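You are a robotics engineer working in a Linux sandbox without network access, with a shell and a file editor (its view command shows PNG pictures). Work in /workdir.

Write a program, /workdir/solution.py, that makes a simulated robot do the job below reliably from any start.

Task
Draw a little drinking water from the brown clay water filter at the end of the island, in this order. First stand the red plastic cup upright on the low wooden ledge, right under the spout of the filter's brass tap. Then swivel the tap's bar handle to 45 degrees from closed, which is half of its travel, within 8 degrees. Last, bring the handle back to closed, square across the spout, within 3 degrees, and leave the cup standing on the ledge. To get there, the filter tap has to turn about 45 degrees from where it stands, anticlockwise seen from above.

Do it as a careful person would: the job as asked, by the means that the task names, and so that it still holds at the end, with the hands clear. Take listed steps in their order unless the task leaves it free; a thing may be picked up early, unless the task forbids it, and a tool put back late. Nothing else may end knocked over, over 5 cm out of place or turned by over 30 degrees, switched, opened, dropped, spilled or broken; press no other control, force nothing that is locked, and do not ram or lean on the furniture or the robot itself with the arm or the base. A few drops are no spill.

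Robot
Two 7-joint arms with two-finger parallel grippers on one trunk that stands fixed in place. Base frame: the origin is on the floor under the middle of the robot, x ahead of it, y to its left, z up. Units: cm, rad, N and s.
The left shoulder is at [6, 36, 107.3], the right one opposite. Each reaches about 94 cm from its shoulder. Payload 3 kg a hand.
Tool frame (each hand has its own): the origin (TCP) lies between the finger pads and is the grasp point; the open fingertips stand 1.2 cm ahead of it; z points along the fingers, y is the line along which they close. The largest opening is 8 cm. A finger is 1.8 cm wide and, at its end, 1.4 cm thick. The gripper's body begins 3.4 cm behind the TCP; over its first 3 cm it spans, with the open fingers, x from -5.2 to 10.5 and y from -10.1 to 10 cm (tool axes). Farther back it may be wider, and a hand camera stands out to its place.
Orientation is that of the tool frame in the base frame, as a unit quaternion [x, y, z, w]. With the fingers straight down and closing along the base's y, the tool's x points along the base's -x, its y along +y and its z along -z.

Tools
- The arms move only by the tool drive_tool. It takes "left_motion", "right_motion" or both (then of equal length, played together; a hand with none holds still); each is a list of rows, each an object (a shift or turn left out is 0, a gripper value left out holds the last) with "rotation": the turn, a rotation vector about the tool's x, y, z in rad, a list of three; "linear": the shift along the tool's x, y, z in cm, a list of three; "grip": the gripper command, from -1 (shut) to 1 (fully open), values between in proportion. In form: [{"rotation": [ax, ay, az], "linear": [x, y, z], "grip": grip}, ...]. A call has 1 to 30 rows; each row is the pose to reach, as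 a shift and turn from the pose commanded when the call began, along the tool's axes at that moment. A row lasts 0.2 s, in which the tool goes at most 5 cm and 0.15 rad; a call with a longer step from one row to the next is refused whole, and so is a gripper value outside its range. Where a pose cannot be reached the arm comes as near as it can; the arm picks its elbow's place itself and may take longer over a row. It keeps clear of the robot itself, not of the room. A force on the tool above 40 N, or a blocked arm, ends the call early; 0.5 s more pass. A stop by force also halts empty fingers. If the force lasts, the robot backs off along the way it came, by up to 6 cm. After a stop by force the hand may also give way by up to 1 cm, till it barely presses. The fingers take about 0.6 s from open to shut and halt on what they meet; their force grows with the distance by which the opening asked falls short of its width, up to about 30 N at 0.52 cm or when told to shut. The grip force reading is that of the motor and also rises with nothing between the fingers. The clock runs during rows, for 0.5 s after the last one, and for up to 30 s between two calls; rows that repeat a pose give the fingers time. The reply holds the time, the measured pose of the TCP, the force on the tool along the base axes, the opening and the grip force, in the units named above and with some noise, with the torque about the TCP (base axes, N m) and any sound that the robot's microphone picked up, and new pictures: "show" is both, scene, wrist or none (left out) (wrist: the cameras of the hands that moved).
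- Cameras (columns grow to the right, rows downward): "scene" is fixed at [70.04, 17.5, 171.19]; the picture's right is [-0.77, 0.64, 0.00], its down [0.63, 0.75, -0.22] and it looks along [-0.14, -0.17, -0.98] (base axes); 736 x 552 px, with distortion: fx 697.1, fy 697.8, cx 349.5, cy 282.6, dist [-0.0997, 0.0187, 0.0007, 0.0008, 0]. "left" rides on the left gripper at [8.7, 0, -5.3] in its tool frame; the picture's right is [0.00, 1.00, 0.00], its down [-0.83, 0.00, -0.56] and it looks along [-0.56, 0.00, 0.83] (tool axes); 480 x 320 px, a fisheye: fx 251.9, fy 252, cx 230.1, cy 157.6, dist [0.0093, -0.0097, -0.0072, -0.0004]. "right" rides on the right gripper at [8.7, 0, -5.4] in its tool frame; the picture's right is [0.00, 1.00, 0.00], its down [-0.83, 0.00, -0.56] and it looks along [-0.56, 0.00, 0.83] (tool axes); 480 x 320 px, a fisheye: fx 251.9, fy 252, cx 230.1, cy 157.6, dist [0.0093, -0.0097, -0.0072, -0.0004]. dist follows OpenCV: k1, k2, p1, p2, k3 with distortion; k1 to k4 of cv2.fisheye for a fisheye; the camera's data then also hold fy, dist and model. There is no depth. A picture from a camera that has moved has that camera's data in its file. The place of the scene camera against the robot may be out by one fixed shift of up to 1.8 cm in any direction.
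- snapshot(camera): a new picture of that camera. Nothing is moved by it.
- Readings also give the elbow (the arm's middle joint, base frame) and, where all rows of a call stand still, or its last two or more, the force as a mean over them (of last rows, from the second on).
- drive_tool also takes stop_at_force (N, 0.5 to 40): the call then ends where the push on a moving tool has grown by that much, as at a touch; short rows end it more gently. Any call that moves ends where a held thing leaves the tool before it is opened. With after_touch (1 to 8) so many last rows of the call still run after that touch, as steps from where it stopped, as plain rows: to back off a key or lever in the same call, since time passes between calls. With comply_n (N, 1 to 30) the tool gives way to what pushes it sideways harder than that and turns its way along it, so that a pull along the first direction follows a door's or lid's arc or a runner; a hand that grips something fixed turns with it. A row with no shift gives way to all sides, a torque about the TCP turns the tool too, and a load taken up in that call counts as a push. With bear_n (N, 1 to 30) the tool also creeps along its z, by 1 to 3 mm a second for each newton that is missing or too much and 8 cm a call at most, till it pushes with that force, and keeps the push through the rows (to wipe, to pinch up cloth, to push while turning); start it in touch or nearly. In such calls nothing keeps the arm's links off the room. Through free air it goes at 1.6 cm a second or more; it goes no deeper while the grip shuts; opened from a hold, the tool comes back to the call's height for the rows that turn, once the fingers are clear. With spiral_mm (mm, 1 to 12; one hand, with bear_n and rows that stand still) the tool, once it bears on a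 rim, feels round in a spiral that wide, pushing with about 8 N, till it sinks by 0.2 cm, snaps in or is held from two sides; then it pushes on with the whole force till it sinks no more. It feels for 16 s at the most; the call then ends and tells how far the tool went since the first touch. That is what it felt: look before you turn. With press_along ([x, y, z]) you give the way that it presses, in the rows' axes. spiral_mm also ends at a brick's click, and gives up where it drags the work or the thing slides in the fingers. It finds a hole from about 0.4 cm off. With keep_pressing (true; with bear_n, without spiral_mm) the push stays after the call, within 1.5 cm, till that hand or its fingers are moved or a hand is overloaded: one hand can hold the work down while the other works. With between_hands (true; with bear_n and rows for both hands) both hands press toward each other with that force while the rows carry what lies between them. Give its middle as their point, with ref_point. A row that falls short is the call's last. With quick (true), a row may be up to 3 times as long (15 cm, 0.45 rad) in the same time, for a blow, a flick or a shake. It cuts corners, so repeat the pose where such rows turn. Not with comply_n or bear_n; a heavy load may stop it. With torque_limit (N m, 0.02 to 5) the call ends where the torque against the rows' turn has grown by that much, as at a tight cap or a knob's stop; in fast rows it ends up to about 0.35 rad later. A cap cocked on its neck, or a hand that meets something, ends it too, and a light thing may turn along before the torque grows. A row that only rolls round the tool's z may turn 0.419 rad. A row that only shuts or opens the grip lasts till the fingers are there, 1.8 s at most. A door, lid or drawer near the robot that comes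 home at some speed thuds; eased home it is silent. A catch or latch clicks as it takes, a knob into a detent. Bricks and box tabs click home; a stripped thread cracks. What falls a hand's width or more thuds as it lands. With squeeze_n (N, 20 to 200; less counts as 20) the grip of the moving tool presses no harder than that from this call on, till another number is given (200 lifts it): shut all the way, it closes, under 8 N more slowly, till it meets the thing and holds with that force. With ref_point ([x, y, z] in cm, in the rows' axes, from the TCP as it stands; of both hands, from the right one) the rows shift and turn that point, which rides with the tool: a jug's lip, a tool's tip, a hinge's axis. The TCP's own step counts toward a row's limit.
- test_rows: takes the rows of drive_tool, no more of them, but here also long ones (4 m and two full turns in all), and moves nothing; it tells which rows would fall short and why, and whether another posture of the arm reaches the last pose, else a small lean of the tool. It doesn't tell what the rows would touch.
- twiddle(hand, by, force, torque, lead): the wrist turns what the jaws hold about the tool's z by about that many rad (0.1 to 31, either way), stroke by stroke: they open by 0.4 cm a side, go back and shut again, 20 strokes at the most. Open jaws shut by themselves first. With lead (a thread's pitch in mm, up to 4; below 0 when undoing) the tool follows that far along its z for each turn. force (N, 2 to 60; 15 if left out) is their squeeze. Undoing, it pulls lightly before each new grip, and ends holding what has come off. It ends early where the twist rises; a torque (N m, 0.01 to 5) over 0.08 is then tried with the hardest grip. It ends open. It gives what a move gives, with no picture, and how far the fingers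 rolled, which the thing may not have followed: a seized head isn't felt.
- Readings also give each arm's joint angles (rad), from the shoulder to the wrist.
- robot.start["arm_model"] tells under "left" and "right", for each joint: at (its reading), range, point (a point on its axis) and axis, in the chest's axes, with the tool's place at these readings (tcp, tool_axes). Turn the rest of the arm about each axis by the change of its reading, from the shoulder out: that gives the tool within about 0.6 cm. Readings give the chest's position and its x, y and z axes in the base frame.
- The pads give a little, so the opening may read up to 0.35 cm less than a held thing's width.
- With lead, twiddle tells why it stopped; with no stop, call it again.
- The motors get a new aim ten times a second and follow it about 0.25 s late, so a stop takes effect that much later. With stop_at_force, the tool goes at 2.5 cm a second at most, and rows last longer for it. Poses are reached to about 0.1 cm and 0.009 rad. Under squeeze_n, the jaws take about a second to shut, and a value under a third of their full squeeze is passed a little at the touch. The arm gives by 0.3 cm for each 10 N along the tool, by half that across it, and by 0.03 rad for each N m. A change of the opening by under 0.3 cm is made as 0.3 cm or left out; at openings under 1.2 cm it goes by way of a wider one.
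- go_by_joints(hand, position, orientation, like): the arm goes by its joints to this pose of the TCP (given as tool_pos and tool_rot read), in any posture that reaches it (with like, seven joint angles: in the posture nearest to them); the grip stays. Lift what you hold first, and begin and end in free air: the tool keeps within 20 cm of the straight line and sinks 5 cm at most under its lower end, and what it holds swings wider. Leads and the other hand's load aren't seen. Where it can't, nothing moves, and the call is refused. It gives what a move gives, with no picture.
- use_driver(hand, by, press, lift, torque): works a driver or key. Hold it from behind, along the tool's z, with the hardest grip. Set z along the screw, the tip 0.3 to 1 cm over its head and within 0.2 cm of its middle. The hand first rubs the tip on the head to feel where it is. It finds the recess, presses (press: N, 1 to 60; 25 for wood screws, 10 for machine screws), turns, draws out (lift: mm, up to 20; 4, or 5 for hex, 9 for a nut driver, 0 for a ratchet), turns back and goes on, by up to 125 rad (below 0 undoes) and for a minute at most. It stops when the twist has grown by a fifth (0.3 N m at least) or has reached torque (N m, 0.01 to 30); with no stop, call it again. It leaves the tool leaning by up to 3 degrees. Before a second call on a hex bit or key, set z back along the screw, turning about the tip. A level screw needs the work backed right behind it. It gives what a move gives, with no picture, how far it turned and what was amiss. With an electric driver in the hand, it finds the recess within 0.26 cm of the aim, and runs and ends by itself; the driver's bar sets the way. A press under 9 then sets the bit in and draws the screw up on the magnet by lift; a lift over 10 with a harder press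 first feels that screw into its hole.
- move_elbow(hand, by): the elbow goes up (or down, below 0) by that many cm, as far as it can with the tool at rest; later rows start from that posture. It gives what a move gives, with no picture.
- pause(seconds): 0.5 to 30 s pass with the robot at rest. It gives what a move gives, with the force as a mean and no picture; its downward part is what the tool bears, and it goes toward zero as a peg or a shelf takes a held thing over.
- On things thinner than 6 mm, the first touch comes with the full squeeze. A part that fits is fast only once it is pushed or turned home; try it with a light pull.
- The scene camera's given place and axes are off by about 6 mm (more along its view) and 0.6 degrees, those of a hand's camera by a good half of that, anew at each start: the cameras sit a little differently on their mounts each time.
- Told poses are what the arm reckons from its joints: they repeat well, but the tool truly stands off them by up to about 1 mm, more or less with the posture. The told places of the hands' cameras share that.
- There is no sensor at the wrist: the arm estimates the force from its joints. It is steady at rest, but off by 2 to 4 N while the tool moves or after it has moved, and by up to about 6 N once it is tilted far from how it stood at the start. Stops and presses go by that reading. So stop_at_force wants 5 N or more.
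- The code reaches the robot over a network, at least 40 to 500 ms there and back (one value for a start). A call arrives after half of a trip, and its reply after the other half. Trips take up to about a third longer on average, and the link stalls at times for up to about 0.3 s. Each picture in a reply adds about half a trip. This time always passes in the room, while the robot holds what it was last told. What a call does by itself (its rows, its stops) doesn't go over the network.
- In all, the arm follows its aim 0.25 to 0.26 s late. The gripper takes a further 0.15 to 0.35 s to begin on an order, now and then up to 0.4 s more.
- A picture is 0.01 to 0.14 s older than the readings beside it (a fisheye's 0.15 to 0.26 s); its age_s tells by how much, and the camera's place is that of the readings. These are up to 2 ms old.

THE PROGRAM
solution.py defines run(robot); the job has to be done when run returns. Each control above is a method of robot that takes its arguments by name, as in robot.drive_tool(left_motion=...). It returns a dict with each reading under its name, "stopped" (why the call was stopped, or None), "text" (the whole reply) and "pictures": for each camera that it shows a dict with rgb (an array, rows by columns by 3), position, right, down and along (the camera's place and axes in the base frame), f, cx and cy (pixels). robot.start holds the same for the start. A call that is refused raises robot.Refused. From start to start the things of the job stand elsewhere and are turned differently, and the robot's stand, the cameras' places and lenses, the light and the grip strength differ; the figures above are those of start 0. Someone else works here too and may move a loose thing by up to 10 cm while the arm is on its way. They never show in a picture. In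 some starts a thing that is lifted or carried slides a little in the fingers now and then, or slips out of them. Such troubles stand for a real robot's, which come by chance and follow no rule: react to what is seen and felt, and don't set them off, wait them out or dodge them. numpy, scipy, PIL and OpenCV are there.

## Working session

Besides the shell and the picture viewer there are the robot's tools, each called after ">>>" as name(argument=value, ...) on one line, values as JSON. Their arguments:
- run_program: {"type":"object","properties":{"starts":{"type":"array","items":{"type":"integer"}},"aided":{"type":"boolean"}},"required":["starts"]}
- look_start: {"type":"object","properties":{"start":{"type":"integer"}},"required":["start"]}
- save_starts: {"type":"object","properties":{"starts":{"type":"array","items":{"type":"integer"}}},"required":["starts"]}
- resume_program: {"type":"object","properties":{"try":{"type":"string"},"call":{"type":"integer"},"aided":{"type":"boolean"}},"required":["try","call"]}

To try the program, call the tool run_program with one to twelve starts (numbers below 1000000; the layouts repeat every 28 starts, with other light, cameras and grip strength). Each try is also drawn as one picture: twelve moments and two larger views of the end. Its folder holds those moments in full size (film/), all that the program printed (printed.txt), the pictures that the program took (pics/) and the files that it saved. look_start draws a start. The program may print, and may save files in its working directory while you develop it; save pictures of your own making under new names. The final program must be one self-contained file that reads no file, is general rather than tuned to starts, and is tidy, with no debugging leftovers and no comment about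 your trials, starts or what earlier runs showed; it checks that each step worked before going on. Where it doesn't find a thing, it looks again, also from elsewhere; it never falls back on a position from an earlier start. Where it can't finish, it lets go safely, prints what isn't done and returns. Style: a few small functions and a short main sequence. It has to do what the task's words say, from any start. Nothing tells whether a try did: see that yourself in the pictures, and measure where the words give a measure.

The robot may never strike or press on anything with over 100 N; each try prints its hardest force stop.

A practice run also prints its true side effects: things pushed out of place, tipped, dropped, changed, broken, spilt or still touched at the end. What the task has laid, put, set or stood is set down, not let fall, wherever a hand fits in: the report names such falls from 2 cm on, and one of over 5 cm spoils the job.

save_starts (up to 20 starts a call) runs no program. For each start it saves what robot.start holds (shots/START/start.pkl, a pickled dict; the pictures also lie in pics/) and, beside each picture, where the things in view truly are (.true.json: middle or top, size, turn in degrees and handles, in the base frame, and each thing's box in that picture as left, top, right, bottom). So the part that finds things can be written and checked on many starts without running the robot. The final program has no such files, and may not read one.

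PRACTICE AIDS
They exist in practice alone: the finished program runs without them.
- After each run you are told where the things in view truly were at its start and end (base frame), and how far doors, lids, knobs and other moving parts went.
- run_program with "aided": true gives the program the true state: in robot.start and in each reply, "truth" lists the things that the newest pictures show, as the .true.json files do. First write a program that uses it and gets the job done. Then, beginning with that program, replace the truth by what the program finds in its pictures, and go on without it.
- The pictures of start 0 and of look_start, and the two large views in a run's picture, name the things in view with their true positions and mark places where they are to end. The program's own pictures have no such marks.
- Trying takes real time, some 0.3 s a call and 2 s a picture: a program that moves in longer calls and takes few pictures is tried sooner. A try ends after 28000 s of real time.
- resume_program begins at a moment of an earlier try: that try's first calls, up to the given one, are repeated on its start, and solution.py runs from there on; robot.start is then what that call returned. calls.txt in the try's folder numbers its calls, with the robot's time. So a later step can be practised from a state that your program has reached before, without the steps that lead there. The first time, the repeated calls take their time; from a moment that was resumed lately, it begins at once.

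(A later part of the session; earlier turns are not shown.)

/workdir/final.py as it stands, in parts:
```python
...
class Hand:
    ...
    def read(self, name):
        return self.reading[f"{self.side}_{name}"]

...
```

```bash
cd /workdir && cut -c1-215 runs/012_start3/dev.txt | sed 's/np.float64//g; s/array//g'; grep -E "swing|spot_tap|camera_shift|shut_tap" runs/012_start1/dev.txt | cut -c1-215
```

```text
find_filter<run<<module> t 1.5 [ 58.18  22.6  129.95] q [ 0.16 -0.02  0.09  1.51  0.    1.66  0.25] F [-1.1, -0.6, 1.2] gap 8.0 0.2 
find_filter<run<<module> t 3.3 [ 54.33 -19.9  130.03] q [ 0.22 -0.12  0.1   1.62  0.01  1.64  0.31] F [-0.2, 1.3, 0.6] gap 8.0 0.0 
swing left t 5.2 [ 44.99  39.99 134.96] q [ 0.   -0.04 -0.08  1.35 -0.05  2.36 -0.1 ] F [-1.5, 0.4, 0.7] gap 8.0 0.0 
swing right t 7.2 [ 45.04 -39.97 134.95] q [ 0.04 -0.04 -0.11  1.34 -0.05  2.36 -0.1 ] F [0.0, 2.5, -0.3] gap 8.0 0.0 
    camera_shift look<find_filter<run ((0.6292886864147765), ([0.38, 0.06, 0.16]))
    camera_shift look<find_filter<run ((0.7279707515087636), ([-0.02,  0.02, -0.48]))
    spot_tap find_filter<run<<module> [71.93 -6.93 73.8  48.  ]
swing right t 14.8 [-16.01  15.98  45.98] q [ 0.31 -0.46  0.18  2.46 -1.85  0.21 -1.13] F [1.1, 1.1, 7.0] gap 8.0 0.1 
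    spot_tap find_filter<run<<module> [71.53 -7.3  73.8  44.  ]
move<measure_tap<run t 19.1 [-14.83   8.98  14.03] q [ 0.44  0.27  0.09  2.5  -2.78  0.88 -0.16] F [0.1, 2.7, 4.7] gap 8.0 0.0 
    fit measure_tap<run<<module> (([72.17, -7.52, 72.61, 45.29]), (0.7916129340220741))
move<measure_tap<run t 22.7 [-15.03   4.98   1.55] q [ 1.13  1.04 -0.53  2.31 -2.76  1.52  0.47] F [-0.3, 2.9, 5.6] gap 8.0 0.1 
    fit measure_tap<run<<module> (([71.5 , -7.65, 73.56, 45.08]), (0.7796387568384205))
grip<stand_cup<run t 25.2 [-14.5    4.53   0.57] q [ 1.13  1.04 -0.53  2.31 -2.76  1.52  0.47] F [-0.3, 2.8, 5.9] gap 8.0 0.0 
move<find_cup<stand_cup t 26.2 [-14.99   4.99   1.54] q [ 1.18  1.02 -0.56  2.35 -2.73  1.5   0.48] F [0.5, 2.8, 5.3] gap 8.0 0.1 
move<find_cup<stand_cup t 30.5 [-12.91  28.03  26.9 ] q [ 1.76 -0.03 -0.84  2.67 -2.76  1.11 -0.21] F [0.3, 2.0, 4.1] gap 8.0 0.1 
    fit standing_cup<find_cup<stand_cup (([ 7.  , 24.88]), (0.9357831337421347))
    fit standing_cup<find_cup<stand_cup (([41.67, 64.07]), (0.17842731362982378))
move<pick_cup<stand_cup t 32.7 [-13.01  27.99  27.08] q [ 1.76 -0.04 -0.84  2.67 -2.76  1.11 -0.2 ] F [0.0, 1.7, 4.3] gap 8.0 0.0 
move<pick_cup<stand_cup t 33.9 [-7.85 28.02 24.16] q [ 1.73  0.26 -0.8   2.49 -2.72  1.07 -0.01] F [0.5, 2.6, 4.9] gap 8.0 0.0 
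    fit standing_cup<pick_cup<stand_cup (([34.89, 67.21]), (0.4920321776823857))
    fit standing_cup<pick_cup<stand_cup (([ 6.88, 24.89]), (0.9365197333731338))
    fit standing_cup<pick_cup<stand_cup (([60.23, 72.05]), (0.23180310662629403))
move<pick_cup<stand_cup t 36.3 [-3.01 26.95 24.37] q [ 1.65  0.38 -0.77  2.32 -2.74  0.97  0.04] F [1.2, 3.7, 6.8] gap 8.0 0.0 
    fit standing_cup<pick_cup<stand_cup (([44.36, 63.65]), (0.44149878437624024))
    fit standing_cup<pick_cup<stand_cup (([46.08, 64.68]), (0.4337213112142116))
    fit standing_cup<pick_cup<stand_cup (([12.6 , 23.39]), (0.9337589285248761))
move<pick_cup<stand_cup t 38.9 [ 1.88 25.76 24.26] q [ 1.58  0.52 -0.76  2.14 -2.77  0.89  0.12] F [-0.1, 3.3, 6.7] gap 8.0 0.2 
    fit standing_cup<pick_cup<stand_cup (([40.48, 62.15]), (0.6656167989343141))
    fit standing_cup<pick_cup<stand_cup (([12.54, 23.36]), (0.9418178180013581))
move<pick_cup<stand_cup t 41.1 [ 4.69 24.91 24.36] q [ 1.52  0.58 -0.73  2.03 -2.77  0.84  0.14] F [-1.2, 3.5, 6.6] gap 8.0 0.1 
    fit standing_cup<pick_cup<stand_cup (([41.52, 62.5 ]), (0.7603978653852471))
    fit standing_cup<pick_cup<stand_cup (([12.48, 23.43]), (0.9402407216398553))
move<pick_cup<stand_cup t 43.5 [ 7.58 24.52 24.21] q [ 1.46  0.65 -0.71  1.91 -2.76  0.79  0.15] F [-0.4, 4.3, 5.9] gap 8.0 0.0 
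move<pick_cup<stand_cup t 46.3 [12.   23.54 24.3 ] q [ 1.37  0.76 -0.67  1.72 -2.78  0.7   0.17] F [0.2, 3.3, 5.8] gap 8.0 0.1 
    fit cup_in_hand<pick_cup<stand_cup (([12.46, 23.52, 17.95]), (0.9551944474888242))
grip<pick_cup<stand_cup t 49.4 [12.   23.54 24.31] q [ 1.37  0.76 -0.67  1.72 -2.78  0.7   0.17] F [0.2, 3.3, 5.9] gap 7.18 17.8 
nudge<pick_cup<stand_cup t 50.8 [12.07 23.59 27.33] q [ 1.39  0.71 -0.7   1.71 -2.79  0.65  0.16] F [0.9, 4.4, 5.0] gap 7.18 18.1 
nudge<withdraw<pick_cup t 54.1 [-13.02  28.72  27.35] q [ 1.71 -0.05 -0.78  2.67 -2.75  1.11 -0.22] F [-0.2, 4.3, 5.2] gap 7.18 17.6 
move<set_cup<stand_cup t 57.9 [-15.08   4.97   1.48] q [ 1.23  1.06 -0.59  2.34 -2.7   1.49  0.53] F [0.5, 4.1, 7.1] gap 7.18 18.2 
    fit cup_in_hand<set_cup<stand_cup (([-14.56,   4.83,  -4.89]), (0.9262348969044031))
move<set_cup<stand_cup t 61.7 [-15.16   4.67 -12.8 ] q [ 1.07  1.43 -0.42  1.99 -2.59  1.55  0.49] F [1.6, 2.1, 6.5] gap 7.18 17.4 
    fit cup_in_hand<set_cup<stand_cup (([-14.63,   4.51, -19.2 ]), (0.9348876214442284))
move<set_cup<stand_cup t 66.4 [ -3.95   0.22 -12.78] q [ 0.95  1.5  -0.49  1.6  -2.68  1.29  0.42] F [1.0, 3.9, 4.8] gap 7.18 17.5 
    fit cup_in_hand<set_cup<stand_cup (([ -3.46,   0.07, -19.17]), (0.931196262001064))
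nudge<set_cup<stand_cup t 70.7 [ -3.93   0.18 -14.57] q [ 0.93  1.55 -0.48  1.54 -2.67  1.29  0.41] F [0.7, 4.2, 5.8] gap 7.18 18.0 ["stopped in row 12 (right hand): the force on the tool changed by as much as was a
    fit cup_in_hand<set_cup<stand_cup (([ -3.47,   0.03, -20.95]), (0.9299115572633606))
grip<set_cup<stand_cup t 73.5 [ -3.98   0.06 -14.56] q [ 0.93  1.55 -0.49  1.54 -2.68  1.29  0.41] F [-0.2, 4.7, 5.9] gap 8.0 0.0 
nudge<withdraw<set_cup t 75.3 [-13.05   3.74 -14.53] q [ 1.04  1.49 -0.43  1.88 -2.61  1.51  0.48] F [0.3, 4.0, 5.7] gap 8.0 0.0 
grip<stand_cup<run t 76.5 [-13.02   3.74 -14.62] q [ 1.04  1.49 -0.43  1.87 -2.61  1.51  0.48] F [0.4, 3.8, 5.4] gap 8.0 0.0 
move<find_cup<stand_cup t 78.5 [-15.02   4.94   1.55] q [ 1.23  1.05 -0.59  2.34 -2.7   1.49  0.53] F [0.1, 3.8, 6.3] gap 8.0 0.1 
    fit standing_cup<find_cup<stand_cup (([-3.33, -0.22]), (0.944534351739955))
move<fork_bar<open_tap t 81.4 [-9.01  9.06  4.02] q [ 1.23  0.84 -0.52  2.16 -2.26  0.97  0.08] F [1.0, 2.2, 4.3] gap 8.0 0.1 
grip<fork_bar<open_tap t 84.0 [-9.    9.06  4.  ] q [ 1.23  0.84 -0.52  2.16 -2.27  0.97  0.08] F [1.1, 1.9, 4.6] gap 4.02 0.1 
    fit bar_angle<fork_bar<open_tap (([ 0.35,  0.03, -0.08]), (0.7985476404842781))
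move<fork_bar<open_tap t 86.6 [-3.64  5.41  0.17] q [ 1.1   1.02 -0.48  1.89 -2.28  0.9   0.07] F [-0.6, 4.5, 4.1] gap 4.02 0.1 
move<fork_bar<open_tap t 89.2 [-0.8   2.41  0.18] q [ 1.03  1.07 -0.49  1.76 -2.31  0.85  0.04] F [-0.2, 3.3, 3.6] gap 4.02 0.1 
move<open_tap<run t 91.2 [-2.4   2.1   0.26] q [ 1.05  1.05 -0.51  1.82 -2.34  0.85  0.09] F [-1.8, 5.1, 3.5] gap 4.06 1.9 
    fit bar_angle<open_tap<run (([16.63, -0.03, -0.07]), (0.741252650860941))
nudge<open_tap<run t 94.4 [-3.4   1.41  0.25] q [ 1.05  1.05 -0.52  1.85 -2.36  0.86  0.11] F [0.7, 3.4, 5.3] gap 4.02 1.0 
    fit bar_angle<open_tap<run (([39.79,  0.01, -0.  ]), (0.8253225816609014))
nudge<open_tap<run t 96.8 [-3.58  1.31  0.24] q [ 1.04  1.05 -0.52  1.85 -2.36  0.87  0.12] F [0.1, 3.6, 5.0] gap 4.02 0.4 
    fit bar_angle<open_tap<run (([43.82, -0.02, -0.01]), (0.826596607406863))
move<shut_tap<run t 103.0 [-0.54  4.48  0.22] q [ 1.06  1.06 -0.48  1.77 -2.27  0.85  0.02] F [-1.0, -0.7, 5.0] gap 4.02 0.8 
nudge<shut_tap<run t 105.9 [-0.16  4.56  0.23] q [ 1.05  1.07 -0.48  1.76 -2.25  0.85  0.  ] F [-2.1, -1.1, 5.3] gap 4.02 0.6 ["stopped in row 11 (right hand): the force on the tool changed by as much as was asked; 
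nudge<shut_tap<run t 107.7 [-3.63  6.65  0.19] q [ 1.11  1.01 -0.48  1.9  -2.25  0.92  0.05] F [-0.9, 2.1, 3.1] gap 4.02 0.2 
move<shut_tap<run t 109.1 [-9.12  8.97  4.02] q [ 1.21  0.83 -0.5   2.16 -2.27  0.98  0.08] F [0.1, 3.3, 4.2] gap 4.02 0.1 
    fit bar_angle<shut_tap<run (([ 0.52, -0.03, -0.09]), (0.7921527213775974))
grip<run<<module> t 112.2 [-9.1   8.98  3.98] q [ 1.21  0.83 -0.5   2.16 -2.28  0.98  0.09] F [0.1, 3.3, 3.9] gap 8.0 0.1 
move<find_cup<run t 113.8 [-14.89   5.06   1.52] q [ 1.22  1.05 -0.59  2.34 -2.71  1.49  0.52] F [0.5, 3.5, 6.7] gap 8.0 0.2 
    fit standing_cup<find_cup<run (([-3.34, -0.21]), (0.9399324907837114))
swing left t 7.2 [ 45.06  39.93 134.99] q [ 0.06 -0.04 -0.13  1.34 -0.05  2.36 -0.1 ] F [-0.7, -0.8, 2.4] gap 7.99 0.0 
swing right t 9.5 [ 44.97 -39.98 135.01] q [-0.06 -0.04 -0.01  1.34 -0.05  2.36 -0.1 ] F [-1.1, 0.6, -1.2] gap 7.99 0.1 
    camera_shift look<find_filter<run (np.float64(0.7828023418637416), array([0.  , 0.28, 0.36]))
    camera_shift look<find_filter<run (np.float64(0.8363667602039858), array([0.24, 0.22, 0.1 ]))
    spot_tap find_filter<run<<module> [ 23.31 -45.62  73.8  -92.  ]
swing right t 16.4 [-15.98  16.01  46.  ] q [-0.26 -0.05  0.75  1.96 -0.56  2.31 -0.59] F [-1.2, 0.4, 1.3] gap 7.99 0.1 
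    spot_tap find_filter<run<<module> [ 24.2  -45.29  73.8  -96.  ]
move<shut_tap<run t 105.7 [-0.53  4.42  0.22] q [-0.3   0.82  0.36  2.35 -0.84  1.59  0.17] F [-2.2, 3.0, 1.1] gap 4.06 1.6 
nudge<shut_tap<run t 109.1 [0.03 4.62 0.23] q [-0.3   0.82  0.35  2.35 -0.85  1.59  0.16] F [-3.2, 3.5, 1.0] gap 4.05 1.3 ["stopped in row 13 (right hand): the force on the tool changed by as much as was asked; the 
nudge<shut_tap<run t 110.9 [-3.45  6.75  0.2 ] q [-0.24  0.85  0.38  2.26 -0.78  1.64  0.17] F [-2.2, 1.1, 1.5] gap 4.0 0.0 
move<shut_tap<run t 112.3 [-9.02  8.93  4.01] q [-0.18  0.79  0.47  2.21 -0.66  1.74  0.15] F [-2.1, -0.2, -0.1] gap 4.0 0.2 
    fit bar_angle<shut_tap<run (array([-1.18,  0.05,  0.02]), np.float64(0.8427112959812233))
```

>>> run_program(starts=[200,201,202,203,204,205,206,207,208,209,210,211])

```text
start 200: the program ran to its end; ended at 107 s after 64 calls; force stops 0; side effects: none; picture: runs/013_start200/film.png
truly, at the start (base frame, cm): plastic cup middle [71.4, 4.9, 96.3], turned -45.0 degrees; filter's cup ledge top [46.3, -5.3, 52.6], turned -45.0 degrees; filter tap middle [48.8, -7.8, 73.7], turned to 0.0 degrees (shut 0.0, open 90.0); filter lid middle [59.4, -18.4, 105.5], turned -45.0 degrees; filter's top pot middle [59.4, -18.4, 95.5], turned -45.0 degrees; ice shaver pusher middle [92.0, 12.1, 113.1], turned to -0.0 degrees (shut 0.0, open 115.0); ice shaver disc middle [91.6, 11.7, 109.5], turned to 0.0 degrees (shut 0.0, open 360.0); ice shaver middle [92.6, 9.9, 104.0], turned -135.0 degrees; ice shaver wheel middle [106.2, 17.1, 112.2], turned to 0.0 degrees (shut 0.0, open 360.0)
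truly, at the end (base frame, cm): plastic cup middle [46.3, -5.3, 57.4], turned -55.0 degrees; filter's cup ledge top [46.3, -5.3, 52.6], turned -45.0 degrees; filter tap middle [48.8, -7.8, 73.7], turned to 0.0 degrees (shut 0.0, open 90.0); filter's top pot middle [59.4, -18.4, 95.5], turned -45.0 degrees; filter lid middle [59.4, -18.4, 105.5], turned -45.0 degrees
truly, parts that move: filter tap turns from 0 (shut) to 90 (open) degrees: 0 at the start, 0 to 44.9 on the way, 0 at the end; ice shaver pusher turns from 0 (shut) to 115 (open) degrees: -0 at the start, -0 to -0 on the way, -0 at the end; ice shaver disc turns from 0 (shut) to 360 (open) degrees: 0 at the start, 0 to 0 on the way, 0 at the end; ice shaver wheel turns from 0 (shut) to 360 (open) degrees: 0 at the start, 0 to 0 on the way, 0 at the end
Done: the cup stands under the spout, and the tap was half open and is shut again.

start 201: the program ran to its end; ended at 103 s after 64 calls; force stops 0; side effects: none; picture: runs/013_start201/film.png
truly, at the start (base frame, cm): plastic cup middle [71.4, 12.0, 96.3], turned -45.0 degrees; filter's cup ledge top [46.3, 1.8, 52.6], turned -45.0 degrees; filter tap middle [48.8, -0.7, 73.7], turned to 0.0 degrees (shut 0.0, open 90.0); filter lid middle [59.4, -11.3, 105.5], turned -45.0 degrees; filter's top pot middle [59.4, -11.3, 95.5], turned -45.0 degrees; ice shaver pusher middle [92.0, 19.2, 113.1], turned to -0.0 degrees (shut 0.0, open 115.0); ice shaver disc middle [91.6, 18.8, 109.5], turned to 0.0 degrees (shut 0.0, open 360.0); ice shaver middle [92.6, 17.0, 104.0], turned -135.0 degrees
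truly, at the end (base frame, cm): plastic cup middle [46.4, 2.1, 57.4], turned -63.0 degrees; filter's cup ledge top [46.3, 1.8, 52.6], turned -45.0 degrees; filter tap middle [48.8, -0.7, 73.7], turned to 0.0 degrees (shut 0.0, open 90.0); filter's top pot middle [59.4, -11.3, 95.5], turned -45.0 degrees; filter lid middle [59.4, -11.3, 105.5], turned -45.0 degrees
truly, parts that move: filter tap turns from 0 (shut) to 90 (open) degrees: 0 at the start, 0 to 44.4 on the way, 0 at the end; ice shaver pusher turns from 0 (shut) to 115 (open) degrees: -0 at the start, -0 to -0 on the way, -0 at the end; ice shaver disc turns from 0 (shut) to 360 (open) degrees: 0 at the start, 0 to 0 on the way, 0 at the end; ice shaver wheel turns from 0 (shut) to 360 (open) degrees: 0 at the start, 0 to 0 on the way, 0 at the end
Done: the cup stands under the spout, and the tap was half open and is shut again.

start 202: the program ran to its end; ended at 109 s after 64 calls; force stops 0; side effects: none; picture: runs/013_start202/film.png
truly, at the start (base frame, cm): plastic cup middle [49.0, -52.0, 96.3], turned -90.0 degrees; filter's cup ledge top [24.0, -41.5, 52.6], turned -90.0 degrees; filter tap middle [24.0, -45.0, 73.7], turned to 0.0 degrees (shut 0.0, open 90.0); filter lid middle [24.0, -60.0, 105.5], turned -90.0 degrees; filter's top pot middle [24.0, -60.0, 95.5], turned -90.0 degrees; ice shaver pusher middle [68.6, -61.5, 113.1], turned to -0.0 degrees (shut 0.0, open 115.0); ice shaver disc middle [68.0, -61.5, 109.5], turned to 0.0 degrees (shut 0.0, open 360.0); ice shaver middle [67.5, -63.5, 104.0], turned 180.0 degrees
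truly, at the end (base frame, cm): plastic cup middle [23.9, -41.5, 57.4], turned -100.0 degrees; filter's cup ledge top [24.0, -41.5, 52.6], turned -90.0 degrees; filter tap middle [24.0, -45.0, 73.7], turned to -0.0 degrees (shut 0.0, open 90.0); filter's top pot middle [24.0, -60.0, 95.5], turned -90.0 degrees; filter lid middle [24.0, -60.0, 105.5], turned -90.0 degrees
truly, parts that move: filter tap turns from 0 (shut) to 90 (open) degrees: 0 at the start, 0 to 44.2 on the way, -0 at the end; ice shaver pusher turns from 0 (shut) to 115 (open) degrees: -0 at the start, -0 to -0 on the way, -0 at the end; ice shaver disc turns from 0 (shut) to 360 (open) degrees: 0 at the start, 0 to 0 on the way, 0 at the end; ice shaver wheel turns from 0 (shut) to 360 (open) degrees: 0 at the start, 0 to 0 on the way, 0 at the end
Done: the cup stands under the spout, and the tap was half open and is shut again.

start 203: the program ran to its end; ended at 99 s after 64 calls; force stops 0; side effects: none; picture: runs/013_start203/film.png
truly, at the start (base frame, cm): plastic cup middle [78.5, 4.9, 96.3], turned -45.0 degrees; filter's cup ledge top [53.4, -5.3, 52.6], turned -45.0 degrees; filter tap middle [55.9, -7.8, 73.7], turned to 0.0 degrees (shut 0.0, open 90.0); filter lid middle [66.5, -18.4, 105.5], turned -45.0 degrees; filter's top pot middle [66.5, -18.4, 95.5], turned -45.0 degrees; ice shaver disc middle [98.6, 11.7, 109.5], turned to 0.0 degrees (shut 0.0, open 360.0); ice shaver pusher middle [99.1, 12.1, 113.1], turned to -0.0 degrees (shut 0.0, open 115.0); ice shaver middle [99.7, 9.9, 104.0], turned -135.0 degrees
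truly, at the end (base frame, cm): plastic cup middle [53.5, -5.5, 57.4], turned -64.0 degrees; filter's cup ledge top [53.4, -5.3, 52.6], turned -45.0 degrees; filter tap middle [55.9, -7.8, 73.7], turned to -0.0 degrees (shut 0.0, open 90.0); filter's top pot middle [66.5, -18.4, 95.5], turned -45.0 degrees; filter lid middle [66.5, -18.4, 105.5], turned -45.0 degrees
truly, parts that move: filter tap turns from 0 (shut) to 90 (open) degrees: 0 at the start, 0 to 45.4 on the way, -0 at the end; ice shaver disc turns from 0 (shut) to 360 (open) degrees: 0 at the start, 0 to 0 on the way, 0 at the end; ice shaver pusher turns from 0 (shut) to 115 (open) degrees: -0 at the start, -0 to -0 on the way, -0 at the end; ice shaver wheel turns from 0 (shut) to 360 (open) degrees: 0 at the start, 0 to 0 on the way, 0 at the end
Done: the cup stands under the spout, and the tap was half open and is shut again.

start 204: the program ran to its end; ended at 103 s after 66 calls; force stops 0; side effects: none; picture: runs/013_start204/film.png
truly, at the start (base frame, cm): plastic cup middle [71.4, 4.9, 96.3], turned -45.0 degrees; filter's cup ledge top [46.3, -5.3, 52.6], turned -45.0 degrees; filter tap middle [48.8, -7.8, 73.7], turned to 0.0 degrees (shut 0.0, open 90.0); filter lid middle [59.4, -18.4, 105.5], turned -45.0 degrees; filter's top pot middle [59.4, -18.4, 95.5], turned -45.0 degrees; ice shaver pusher middle [92.0, 12.1, 113.1], turned to -0.0 degrees (shut 0.0, open 115.0); ice shaver disc middle [91.6, 11.7, 109.5], turned to 0.0 degrees (shut 0.0, open 360.0); ice shaver middle [92.6, 9.9, 104.0], turned -135.0 degrees
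truly, at the end (base frame, cm): plastic cup middle [46.4, -5.4, 57.4], turned -56.0 degrees; filter's cup ledge top [46.3, -5.3, 52.6], turned -45.0 degrees; filter tap middle [48.8, -7.8, 73.7], turned to 0.0 degrees (shut 0.0, open 90.0); filter's top pot middle [59.4, -18.4, 95.5], turned -45.0 degrees; filter lid middle [59.4, -18.4, 105.5], turned -45.0 degrees
truly, parts that move: filter tap turns from 0 (shut) to 90 (open) degrees: 0 at the start, 0 to 45.4 on the way, 0 at the end; ice shaver pusher turns from 0 (shut) to 115 (open) degrees: -0 at the start, -0 to -0 on the way, -0 at the end; ice shaver disc turns from 0 (shut) to 360 (open) degrees: 0 at the start, 0 to 0 on the way, 0 at the end; ice shaver wheel turns from 0 (shut) to 360 (open) degrees: 0 at the start, 0 to 0 on the way, 0 at the end
Done: the cup stands under the spout, and the tap was half open and is shut again.

start 205: the program ran to its end; ended at 100 s after 64 calls; force stops 0; side effects: none; picture: runs/013_start205/film.png
truly, at the start (base frame, cm): plastic cup middle [49.0, -52.0, 96.3], turned -90.0 degrees; filter's cup ledge top [24.0, -41.5, 52.6], turned -90.0 degrees; filter tap middle [24.0, -45.0, 73.7], turned to 0.0 degrees (shut 0.0, open 90.0); ice shaver pusher middle [68.6, -61.5, 113.1], turned to -0.0 degrees (shut 0.0, open 115.0); filter lid middle [24.0, -60.0, 105.5], turned -90.0 degrees; ice shaver disc middle [68.0, -61.5, 109.5], turned to 0.0 degrees (shut 0.0, open 360.0); ice shaver middle [67.5, -63.5, 104.0], turned 180.0 degrees; filter's top pot middle [24.0, -60.0, 95.5], turned -90.0 degrees; ice shaver wheel middle [82.1, -68.0, 112.2], turned to 0.0 degrees (shut 0.0, open 360.0)
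truly, at the end (base frame, cm): plastic cup middle [23.9, -41.7, 57.4], turned -100.0 degrees; filter's cup ledge top [24.0, -41.5, 52.6], turned -90.0 degrees; filter tap middle [24.0, -45.0, 73.7], turned to 0.0 degrees (shut 0.0, open 90.0); filter's top pot middle [24.0, -60.0, 95.5], turned -90.0 degrees; filter lid middle [24.0, -60.0, 105.5], turned -90.0 degrees
truly, parts that move: filter tap turns from 0 (shut) to 90 (open) degrees: 0 at the start, 0 to 44.3 on the way, 0 at the end; ice shaver pusher turns from 0 (shut) to 115 (open) degrees: -0 at the start, -0 to -0 on the way, -0 at the end; ice shaver disc turns from 0 (shut) to 360 (open) degrees: 0 at the start, 0 to 0 on the way, 0 at the end; ice shaver wheel turns from 0 (shut) to 360 (open) degrees: 0 at the start, 0 to 0 on the way, 0 at the end
Done: the cup stands under the spout, and the tap was half open and is shut again.

start 206: the program ran to its end; ended at 98 s after 68 calls; force stops 0; side effects: none; picture: runs/013_start206/film.png
truly, at the start (base frame, cm): plastic cup middle [49.0, -52.0, 96.3], turned -90.0 degrees; filter's cup ledge top [24.0, -41.5, 52.6], turned -90.0 degrees; filter tap middle [24.0, -45.0, 73.7], turned to 0.0 degrees (shut 0.0, open 90.0); filter lid middle [24.0, -60.0, 105.5], turned -90.0 degrees; filter's top pot middle [24.0, -60.0, 95.5], turned -90.0 degrees; ice shaver pusher middle [68.6, -61.5, 113.1], turned to -0.0 degrees (shut 0.0, open 115.0); ice shaver disc middle [68.0, -61.5, 109.5], turned to 0.0 degrees (shut 0.0, open 360.0); ice shaver middle [67.5, -63.5, 104.0], turned 180.0 degrees
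truly, at the end (base frame, cm): plastic cup middle [24.0, -41.5, 57.4], turned -100.0 degrees; filter's cup ledge top [24.0, -41.5, 52.6], turned -90.0 degrees; filter tap middle [24.0, -45.0, 73.7], turned to -0.0 degrees (shut 0.0, open 90.0); filter's top pot middle [24.0, -60.0, 95.5], turned -90.0 degrees; filter lid middle [24.0, -60.0, 105.5], turned -90.0 degrees
truly, parts that move: filter tap turns from 0 (shut) to 90 (open) degrees: 0 at the start, 0 to 45.7 on the way, -0 at the end; ice shaver pusher turns from 0 (shut) to 115 (open) degrees: -0 at the start, -0 to -0 on the way, -0 at the end; ice shaver disc turns from 0 (shut) to 360 (open) degrees: 0 at the start, 0 to 0 on the way, 0 at the end; ice shaver wheel turns from 0 (shut) to 360 (open) degrees: 0 at the start, 0 to 0 on the way, 0 at the end
Done: the cup stands under the spout, and the tap was half open and is shut again.

start 207: the program ran to its end; ended at 115 s after 66 calls; force stops 0; side effects: none; picture: runs/013_start207/film.png
truly, at the start (base frame, cm): plastic cup middle [75.0, 1.4, 96.3], turned -45.0 degrees; filter's cup ledge top [49.9, -8.8, 52.6], turned -45.0 degrees; filter tap middle [52.3, -11.3, 73.7], turned to 0.0 degrees (shut 0.0, open 90.0); filter lid middle [62.9, -21.9, 105.5], turned -45.0 degrees; filter's top pot middle [62.9, -21.9, 95.5], turned -45.0 degrees
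truly, at the end (base frame, cm): plastic cup middle [50.0, -8.6, 57.4], turned -61.0 degrees; filter's cup ledge top [49.9, -8.8, 52.6], turned -45.0 degrees; filter tap middle [52.3, -11.3, 73.7], turned to 0.0 degrees (shut 0.0, open 90.0); filter's top pot middle [62.9, -21.9, 95.5], turned -45.0 degrees; filter lid middle [62.9, -21.9, 105.5], turned -45.0 degrees
truly, parts that move: filter tap turns from 0 (shut) to 90 (open) degrees: 0 at the start, 0 to 44.4 on the way, 0 at the end; ice shaver pusher turns from 0 (shut) to 115 (open) degrees: -0 at the start, -0 to -0 on the way, -0 at the end; ice shaver disc turns from 0 (shut) to 360 (open) degrees: 0 at the start, 0 to 0 on the way, 0 at the end; ice shaver wheel turns from 0 (shut) to 360 (open) degrees: 0 at the start, 0 to 0 on the way, 0 at the end
Done: the cup stands under the spout, and the tap was half open and is shut again.

start 208: the program ran to its end; ended at 112 s after 66 calls; force stops 0; side effects: none; picture: runs/013_start208/film.png
truly, at the start (base frame, cm): plastic cup middle [49.0, -52.0, 96.3], turned -90.0 degrees; filter's cup ledge top [24.0, -41.5, 52.6], turned -90.0 degrees; filter tap middle [24.0, -45.0, 73.7], turned to 0.0 degrees (shut 0.0, open 90.0); filter lid middle [24.0, -60.0, 105.5], turned -90.0 degrees; filter's top pot middle [24.0, -60.0, 95.5], turned -90.0 degrees; ice shaver pusher middle [68.6, -61.5, 113.1], turned to -0.0 degrees (shut 0.0, open 115.0); ice shaver disc middle [68.0, -61.5, 109.5], turned to 0.0 degrees (shut 0.0, open 360.0); ice shaver middle [67.5, -63.5, 104.0], turned 180.0 degrees
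truly, at the end (base frame, cm): plastic cup middle [23.7, -41.7, 57.4], turned -99.0 degrees; filter's cup ledge top [24.0, -41.5, 52.6], turned -90.0 degrees; filter tap middle [24.0, -45.0, 73.7], turned to 0.0 degrees (shut 0.0, open 90.0); filter's top pot middle [24.0, -60.0, 95.5], turned -90.0 degrees; filter lid middle [24.0, -60.0, 105.5], turned -90.0 degrees
truly, parts that move: filter tap turns from 0 (shut) to 90 (open) degrees: 0 at the start, 0 to 44.9 on the way, 0 at the end; ice shaver pusher turns from 0 (shut) to 115 (open) degrees: -0 at the start, -0 to -0 on the way, -0 at the end; ice shaver disc turns from 0 (shut) to 360 (open) degrees: 0 at the start, 0 to 0 on the way, 0 at the end; ice shaver wheel turns from 0 (shut) to 360 (open) degrees: 0 at the start, 0 to 0 on the way, 0 at the end
Done: the cup stands under the spout, and the tap was half open and is shut again.

start 209: the program ran to its end; ended at 102 s after 64 calls; force stops 0; side effects: none; picture: runs/013_start209/film.png
truly, at the start (base frame, cm): plastic cup middle [71.4, 4.9, 96.3], turned -45.0 degrees; filter's cup ledge top [46.3, -5.3, 52.6], turned -45.0 degrees; filter tap middle [48.8, -7.8, 73.7], turned to 0.0 degrees (shut 0.0, open 90.0); filter lid middle [59.4, -18.4, 105.5], turned -45.0 degrees; filter's top pot middle [59.4, -18.4, 95.5], turned -45.0 degrees; ice shaver pusher middle [92.0, 12.1, 113.1], turned to -0.0 degrees (shut 0.0, open 115.0); ice shaver disc middle [91.6, 11.7, 109.5], turned to 0.0 degrees (shut 0.0, open 360.0)
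truly, at the end (base frame, cm): plastic cup middle [46.4, -5.4, 57.4], turned -55.0 degrees; filter's cup ledge top [46.3, -5.3, 52.6], turned -45.0 degrees; filter tap middle [48.8, -7.8, 73.7], turned to 0.0 degrees (shut 0.0, open 90.0); filter's top pot middle [59.4, -18.4, 95.5], turned -45.0 degrees; filter lid middle [59.4, -18.4, 105.5], turned -45.0 degrees
truly, parts that move: filter tap turns from 0 (shut) to 90 (open) degrees: 0 at the start, 0 to 43.1 on the way, 0 at the end; ice shaver pusher turns from 0 (shut) to 115 (open) degrees: -0 at the start, -0 to -0 on the way, -0 at the end; ice shaver disc turns from 0 (shut) to 360 (open) degrees: 0 at the start, 0 to 0 on the way, 0 at the end; ice shaver wheel turns from 0 (shut) to 360 (open) degrees: 0 at the start, 0 to 0 on the way, 0 at the end
Done: the cup stands under the spout, and the tap was half open and is shut again.

start 210: the program ran to its end; ended at 116 s after 64 calls; force stops 0; side effects: none; picture: runs/013_start210/film.png
truly, at the start (base frame, cm): plastic cup middle [78.5, 12.1, 96.3], turned -45.0 degrees; filter's cup ledge top [53.4, 1.8, 52.6], turned -45.0 degrees; filter tap middle [55.9, -0.7, 73.7], turned to 0.0 degrees (shut 0.0, open 90.0); filter lid middle [66.5, -11.3, 105.5], turned -45.0 degrees; filter's top pot middle [66.5, -11.3, 95.5], turned -45.0 degrees
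truly, at the end (base frame, cm): plastic cup middle [53.2, 1.9, 57.4], turned -60.0 degrees; filter's cup ledge top [53.4, 1.8, 52.6], turned -45.0 degrees; filter tap middle [55.9, -0.7, 73.7], turned to -0.0 degrees (shut 0.0, open 90.0); filter's top pot middle [66.5, -11.3, 95.5], turned -45.0 degrees; filter lid middle [66.5, -11.3, 105.5], turned -45.0 degrees
truly, parts that move: filter tap turns from 0 (shut) to 90 (open) degrees: 0 at the start, 0 to 44.5 on the way, -0 at the end; ice shaver pusher turns from 0 (shut) to 115 (open) degrees: -0 at the start, -0 to -0 on the way, -0 at the end; ice shaver disc turns from 0 (shut) to 360 (open) degrees: 0 at the start, 0 to 0 on the way, 0 at the end; ice shaver wheel turns from 0 (shut) to 360 (open) degrees: 0 at the start, 0 to 0 on the way, 0 at the end
Done: the cup stands under the spout, and the tap was half open and is shut again.

start 211: the program ran to its end; ended at 115 s after 66 calls; force stops 0; side effects: none; picture: runs/013_start211/film.png
truly, at the start (base frame, cm): plastic cup middle [71.4, 12.0, 96.3], turned -45.0 degrees; filter's cup ledge top [46.3, 1.8, 52.6], turned -45.0 degrees; filter tap middle [48.8, -0.7, 73.7], turned to 0.0 degrees (shut 0.0, open 90.0); filter lid middle [59.4, -11.3, 105.5], turned -45.0 degrees; filter's top pot middle [59.4, -11.3, 95.5], turned -45.0 degrees; ice shaver pusher middle [92.0, 19.2, 113.1], turned to -0.0 degrees (shut 0.0, open 115.0); ice shaver disc middle [91.6, 18.7, 109.5], turned to 0.0 degrees (shut 0.0, open 360.0); ice shaver middle [92.6, 17.0, 104.0], turned -135.0 degrees
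truly, at the end (base frame, cm): plastic cup middle [46.4, 2.0, 57.4], turned -62.0 degrees; filter's cup ledge top [46.3, 1.8, 52.6], turned -45.0 degrees; filter tap middle [48.8, -0.7, 73.7], turned to 0.0 degrees (shut 0.0, open 90.0); filter's top pot middle [59.4, -11.3, 95.5], turned -45.0 degrees; filter lid middle [59.4, -11.3, 105.5], turned -45.0 degrees
truly, parts that move: filter tap turns from 0 (shut) to 90 (open) degrees: 0 at the start, 0 to 46.8 on the way, 0 at the end; ice shaver pusher turns from 0 (shut) to 115 (open) degrees: -0 at the start, -0 to -0 on the way, -0 at the end; ice shaver disc turns from 0 (shut) to 360 (open) degrees: 0 at the start, 0 to 0 on the way, 0 at the end; ice shaver wheel turns from 0 (shut) to 360 (open) degrees: 0 at the start, 0 to 0 on the way, 0 at the end
Done: the cup stands under the spout, and the tap was half open and is shut again.
```

```bash
cd /workdir && cat > stats.py <<'E'
import glob,re,sys,numpy as np
np.set_printoptions(precision=2,suppress=True,linewidth=200)
num=lambda s:[float(x) for x in re.findall(r'-?\d+\.?\d*(?:e-?\d+)?',s.replace('float64',''))]
for d in sorted(sum([glob.glob('runs/%s_*'%a) for a in sys.argv[1:]],[])):
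    L=open(d+'/dev.txt').read().split('\n');o=dict(cs=[],tap=[],cup=[],dis=[],hand=[],bar=[]);off=[];ang=[];cups=[];pl=None;gaps=[];F=0;mis=[];stops=[]
    for l in L:
        w=l.split()
        if not w: continue
        if w[0]=='MISHAP': mis.append(l[:90])
        elif w[0]=='camera_shift':o['cs'].append(num(l.split(w[1])[1])[0])
        elif w[0]=='fit':
            v=num(l.split(w[1])[1]);k=w[1].split('<')[0]
            if k=='measure_tap':o['tap'].append(v[-1])
            if k=='standing_cup':
                o['cup' if np.hypot(*v[:2])<45 and v[-1]>.6 else 'dis'].append(v[-1])
                if np.hypot(*v[:2])<45 and v[-1]>.6 and (not cups or np.hypot(*(np.array(v[:2])-cups[-1]))>1):cups.append(np.round(v[:2],1))
            if k=='cup_in_hand':o['hand'].append(v[-1]);off.append(round(pl[2]-v[2],1))
            if k=='bar_angle':o['bar'].append(v[-1]);ang.append(round(v[0],1))
        elif ' t ' in l:
            v=num(l.split(' t ')[1]);pl=v[1:4]
            if 'shut_tap' in w[0] and w[0].startswith('nudge'):stops.append('S' if 'stopped' in l else '-')
            if 'set_cup' in w[0] and w[0].startswith('nudge<set'):stops.append('T' if 'stopped' in l else 'n')
            if 5<v[14]<7.8:gaps.append(v[14])
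    print(d[5:],'cs',np.array(o['cs']),'min',{k:round(min(v),2) for k,v in o.items() if v and k not in('cs','dis')},'dis',round(max(o['dis']+[0]),2),'\n     h',*off,'ang',*ang,'cups',*cups,'gap',min(gaps or [0]),''.join(stops),*mis)
E
python3 stats.py 012 013
```

```text
012_start0 cs [0.8  0.65] min {'tap': 0.83, 'cup': 0.95, 'hand': 0.94, 'bar': 0.81} dis 0.55 
     h 6.4 6.5 6.4 6.5 6.4 ang -0.3 16.8 37.1 44.7 -0.6 cups [ 7.3 24.8] [-3.5 -0. ] gap 7.17 TS-
012_start1 cs [0.78 0.84] min {'tap': 0.82, 'cup': 0.92, 'hand': 0.92, 'bar': 0.82} dis 0.61 
     h 6.5 6.3 6.5 6.5 6.5 ang -1.0 24.9 38.0 44.1 -1.2 cups [ 6.7 25. ] [15.6 27. ] [-3.6  0.2] gap 7.1 TS-
012_start3 cs [0.63 0.73] min {'tap': 0.78, 'cup': 0.93, 'hand': 0.93, 'bar': 0.74} dis 0.76 
     h 6.4 6.4 6.4 6.4 6.4 ang 0.3 16.6 39.8 43.8 0.5 cups [ 7.  24.9] [12.6 23.4] [-3.3 -0.2] gap 7.18 TS-
013_start200 cs [0.74 0.82] min {'tap': 0.85, 'cup': 0.96, 'hand': 0.95, 'bar': 0.81} dis 0.52 
     h 6.6 6.6 6.7 6.7 6.7 ang 0.8 20.4 38.8 43.8 0.8 cups [ 7.1 24.8] [-3.5 -0.1] gap 7.2 TS-
013_start201 cs [0.62 0.8  0.68] min {'tap': 0.86, 'cup': 0.95, 'hand': 0.88, 'bar': 0.79} dis 0.54 
     h 6.6 6.6 6.6 6.6 6.6 ang 1.0 22.0 37.7 43.6 0.8 cups [ 7. 25.] [-3.8  0.3] gap 6.94 TS-
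013_start202 cs [0.78 0.87] min {'tap': 0.86, 'cup': 0.95, 'hand': 0.97, 'bar': 0.83} dis 0.24 
     h 6.6 6.5 6.6 6.7 6.7 ang -0.1 23.0 37.7 42.9 -0.2 cups [ 6.6 25.1] [-3.7  0. ] gap 7.2 TS-
013_start203 cs [0.81 0.79] min {'tap': 0.82, 'cup': 0.94, 'hand': 0.94, 'bar': 0.8} dis 0.55 
     h 6.5 6.4 6.3 6.3 6.3 ang -1.1 22.8 36.9 44.1 -0.7 cups [ 7.3 24.8] [-3.4 -0.1] gap 6.95 TS-
013_start204 cs [0.7  0.81] min {'tap': 0.77, 'cup': 0.95, 'hand': 0.95, 'bar': 0.79} dis 0.75 
     h 6.4 6.4 6.4 6.4 6.4 ang 0.0 17.6 36.7 44.4 0.3 cups [ 7.4 24.8] [11.7 22.4] [-3.6 -0.1] gap 7.11 TS-
013_start205 cs [0.73 0.8 ] min {'tap': 0.84, 'cup': 0.95, 'hand': 0.96, 'bar': 0.8} dis 0.24 
     h 6.4 6.4 6.5 6.5 6.5 ang -0.3 22.1 39.1 43.7 0.2 cups [ 6.7 25.1] [-3.5  0.1] gap 7.17 TS-
013_start206 cs [0.79 0.86] min {'tap': 0.88, 'cup': 0.92, 'hand': 0.91, 'bar': 0.84} dis 0.55 
     h 6.6 6.6 6.7 6.7 6.7 ang -1.3 23.3 36.6 44.7 -1.4 cups [ 7.2 24.9] [14.8 25.2] [-3.4  0.1] gap 7.18 TS-
013_start207 cs [0.65 0.74 0.68] min {'tap': 0.88, 'cup': 0.96, 'hand': 0.87, 'bar': 0.8} dis 0.52 
     h 6.6 6.8 6.8 6.8 6.8 ang 0.8 24.1 38.7 42.4 43.9 0.6 cups [ 6.9 24.9] [-3.6  0.2] gap 7.0 TS-
013_start208 cs [0.76 0.82] min {'tap': 0.83, 'cup': 0.94, 'hand': 0.95, 'bar': 0.84} dis 0.6 
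     h 6.6 6.5 6.6 6.7 6.7 ang -1.6 25.1 37.3 43.7 -1.2 cups [ 6.9 24.9] [12.7 24.7] [-3.6 -0.2] gap 7.18 TS-
013_start209 cs [0.72 0.78] min {'tap': 0.8, 'cup': 0.95, 'hand': 0.96, 'bar': 0.79} dis 0.57 
     h 6.5 6.5 6.5 6.5 6.5 ang 0.0 18.9 38.7 42.5 0.1 cups [ 7.1 25. ] [-3.4 -0.1] gap 7.18 TS-
013_start210 cs [0.73 0.8 ] min {'tap': 0.85, 'cup': 0.96, 'hand': 0.87, 'bar': 0.8} dis 0.53 
     h 6.4 6.5 6.6 6.5 6.5 ang 0.7 24.1 38.0 43.8 0.7 cups [ 7. 25.] [-3.8 -0.1] gap 7.02 TS-
013_start211 cs [0.71 0.77] min {'tap': 0.76, 'cup': 0.96, 'hand': 0.89, 'bar': 0.79} dis 0.51 
     h 6.4 6.5 6.6 6.6 6.6 ang 0.4 25.6 38.0 42.3 46.0 0.7 cups [ 7.  24.8] [-3.7  0.2] gap 6.96 TS-
```

```bash
cd /workdir; for s in 201 203 207 211; do grep -E "cup_in_hand|grip<pick|nudge<(pick|with|set)|move<set" runs/013_start$s/dev.txt | sed 's/np.float64//g; s/array//g; s/q \[[^]]*\]//' | cut -c1-130; echo; done | head -64; ls runs/013_start201/pics | tr '\n' ' '
```

```text
    fit cup_in_hand<pick_cup<stand_cup (([ 6.96, 25.  , 17.8 ]), (0.972286431170736))
grip<pick_cup<stand_cup t 42.3 [ 6.49 25.09 24.37]  F [-1.8, 2.3, 1.4] gap 7.18 17.7 
nudge<pick_cup<stand_cup t 43.6 [ 6.46 25.15 27.36]  F [-1.0, -0.3, 1.3] gap 7.18 17.2 
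nudge<withdraw<pick_cup t 46.3 [-13.    29.33  27.36]  F [0.0, -0.1, 0.4] gap 7.18 17.6 
move<set_cup<stand_cup t 50.5 [-14.98   4.87   1.54]  F [-0.6, 1.6, 0.8] gap 6.94 18.2 
    fit cup_in_hand<set_cup<stand_cup (([-13.97,   4.52,  -5.02]), (0.9013241662843413))
move<set_cup<stand_cup t 53.9 [-15.6    4.82 -12.66]  F [1.0, 2.0, 1.0] gap 6.94 18.1 
    fit cup_in_hand<set_cup<stand_cup (([-14.55,   4.46, -19.26]), (0.8790753548980561))
move<set_cup<stand_cup t 58.2 [ -4.56   0.36 -12.64]  F [0.3, 2.7, 1.5] gap 6.94 18.0 
    fit cup_in_hand<set_cup<stand_cup (([ -3.58,  -0.03, -19.2 ]), (0.9192914626070517))
nudge<set_cup<stand_cup t 62.4 [ -4.47   0.33 -14.53]  F [0.7, 3.2, 2.7] gap 6.94 18.4 ["stopped in row 12 (left hand): the force 
    fit cup_in_hand<set_cup<stand_cup (([ -3.46,  -0.04, -21.13]), (0.9212829778997919))
nudge<withdraw<set_cup t 66.5 [-13.06   3.9  -14.52]  F [-0.1, 1.4, 0.7] gap 7.99 0.0 

    fit cup_in_hand<pick_cup<stand_cup (([ 7.22, 24.94, 17.8 ]), (0.9694285546365903))
grip<pick_cup<stand_cup t 40.0 [ 6.77 24.95 24.33]  F [-4.1, -0.6, 0.2] gap 7.17 16.7 
nudge<pick_cup<stand_cup t 41.2 [ 6.77 24.9  27.22]  F [-3.4, -1.1, -1.7] gap 7.17 16.7 
nudge<withdraw<pick_cup t 44.1 [-12.99  29.15  27.29]  F [-2.6, -2.2, -0.5] gap 7.17 16.4 
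move<set_cup<stand_cup t 47.7 [-15.03   5.01   1.45]  F [-3.4, -0.4, -0.1] gap 6.95 20.0 
    fit cup_in_hand<set_cup<stand_cup (([-14.46,   4.79,  -4.93]), (0.9444069918375749))
move<set_cup<stand_cup t 50.9 [-15.15   4.69 -12.87]  F [-3.0, -0.1, 1.2] gap 6.95 20.4 
    fit cup_in_hand<set_cup<stand_cup (([-14.61,   4.53, -19.21]), (0.9761754075151101))
move<set_cup<stand_cup t 55.1 [ -4.03   0.15 -12.82]  F [-3.4, 0.6, 0.1] gap 6.95 19.9 
    fit cup_in_hand<set_cup<stand_cup (([ -3.72,  -0.03, -19.14]), (0.9494226132135414))
nudge<set_cup<stand_cup t 59.1 [ -3.86   0.23 -14.73]  F [-3.5, -0.3, 1.6] gap 6.95 20.5 ["stopped in row 12 (left hand): the forc
    fit cup_in_hand<set_cup<stand_cup (([ -3.53,   0.01, -21.03]), (0.9614664793584292))
nudge<withdraw<set_cup t 63.1 [-13.04   3.89 -14.71]  F [-3.2, -0.4, -0.3] gap 8.01 0.0 

    fit cup_in_hand<pick_cup<stand_cup (([ 7.03, 24.98, 17.71]), (0.9502096180517533))
grip<pick_cup<stand_cup t 48.4 [ 6.43 25.04 24.27]  F [2.0, 0.1, -0.3] gap 7.16 21.9 
nudge<pick_cup<stand_cup t 49.8 [ 6.38 25.06 27.17]  F [1.4, -0.7, -1.0] gap 7.33 0.8 
nudge<withdraw<pick_cup t 52.6 [-12.98  29.18  27.23]  F [2.1, -0.4, 0.0] gap 7.19 22.4 
move<set_cup<stand_cup t 56.4 [-14.95   4.93   1.47]  F [1.5, 0.0, 1.2] gap 7.0 21.5 
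    fit cup_in_hand<set_cup<stand_cup (([-13.94,   4.55,  -5.37]), (0.8842467536254471))
move<set_cup<stand_cup t 59.8 [-15.62   4.97 -12.3 ]  F [1.9, -1.0, 0.3] gap 7.0 21.7 
    fit cup_in_hand<set_cup<stand_cup (([-14.68,   4.5 , -19.15]), (0.8673461144456537))
move<set_cup<stand_cup t 64.5 [ -4.45   0.55 -12.34]  F [2.1, -0.4, -0.1] gap 7.0 21.3 
    fit cup_in_hand<set_cup<stand_cup (([ -3.45,   0.13, -19.17]), (0.8999417025508732))
nudge<set_cup<stand_cup t 69.1 [ -4.45   0.41 -14.35]  F [2.7, 0.7, 1.5] gap 7.0 21.3 ["stopped in row 12 (left hand): the force o
    fit cup_in_hand<set_cup<stand_cup (([ -3.46,   0.07, -21.13]), (0.9076669726640693))
nudge<withdraw<set_cup t 73.8 [-13.05   3.83 -14.33]  F [3.4, -0.4, 0.0] gap 7.99 0.1 

    fit cup_in_hand<pick_cup<stand_cup (([ 6.98, 24.99, 17.86]), (0.9509762001056715))
grip<pick_cup<stand_cup t 47.4 [ 6.49 24.99 24.26]  F [1.3, -2.9, 0.4] gap 7.15 17.6 
nudge<pick_cup<stand_cup t 48.8 [ 6.46 25.   27.3 ]  F [1.8, -3.8, -0.1] gap 7.17 18.4 
nudge<withdraw<pick_cup t 51.6 [-12.95  29.08  27.3 ]  F [1.2, -4.2, 1.2] gap 7.07 15.7 
move<set_cup<stand_cup t 55.4 [-15.09   5.05   1.38]  F [1.1, -2.0, 1.9] gap 7.07 16.5 
    fit cup_in_hand<set_cup<stand_cup (([-14.45,   4.79,  -5.14]), (0.9057976286607302))
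move<set_cup<stand_cup t 59.2 [-15.28   4.75 -12.68]  F [3.2, -5.1, 1.7] gap 6.96 16.8 
    fit cup_in_hand<set_cup<stand_cup (([-14.37,   4.4 , -19.26]), (0.8895453955440004))
move<set_cup<stand_cup t 63.8 [ -4.42   0.35 -12.61]  F [1.1, -2.8, 0.4] gap 6.96 17.1 
    fit cup_in_hand<set_cup<stand_cup (([ -3.56,  -0.03, -19.16]), (0.9208748413787512))
nudge<set_cup<stand_cup t 68.4 [ -4.35   0.37 -14.48]  F [1.5, -3.2, 1.0] gap 6.96 17.1 ["stopped in row 12 (left hand): the force
    fit cup_in_hand<set_cup<stand_cup (([ -3.49,   0.  , -21.04]), (0.9272384899930713))
nudge<withdraw<set_cup t 73.0 [-13.04   3.86 -14.46]  F [1.6, -4.5, 1.9] gap 7.95 0.1 

000_left.json 000_left.png 000_right.json 000_right.png 000_scene.json 000_scene.png 006_scene.json 006_scene.png 007_left.json 007_left.png 008_right.json 008_right.png 011_left.json 011_left.png 013_left.json 013_left.png 016_left.json 016_left.png 019_left.json 019_left.png 022_left.json 022_left.png 026_left.json 026_left.png 028_left.json 028_left.png 031_left.json 031_left.png 034_left.json 034_left.png 041_left.json 041_left.png 044_left.json 044_left.png 047_left.json 047_left.png 049_left.json 049_left.png 056_left.json 056_left.png 060_left.json 060_left.png 065_left.json 065_left.png 067_left.json 067_left.png 069_left.json 069_left.png 077_left.json 077_left.png 081_left.json 081_left.png 
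```

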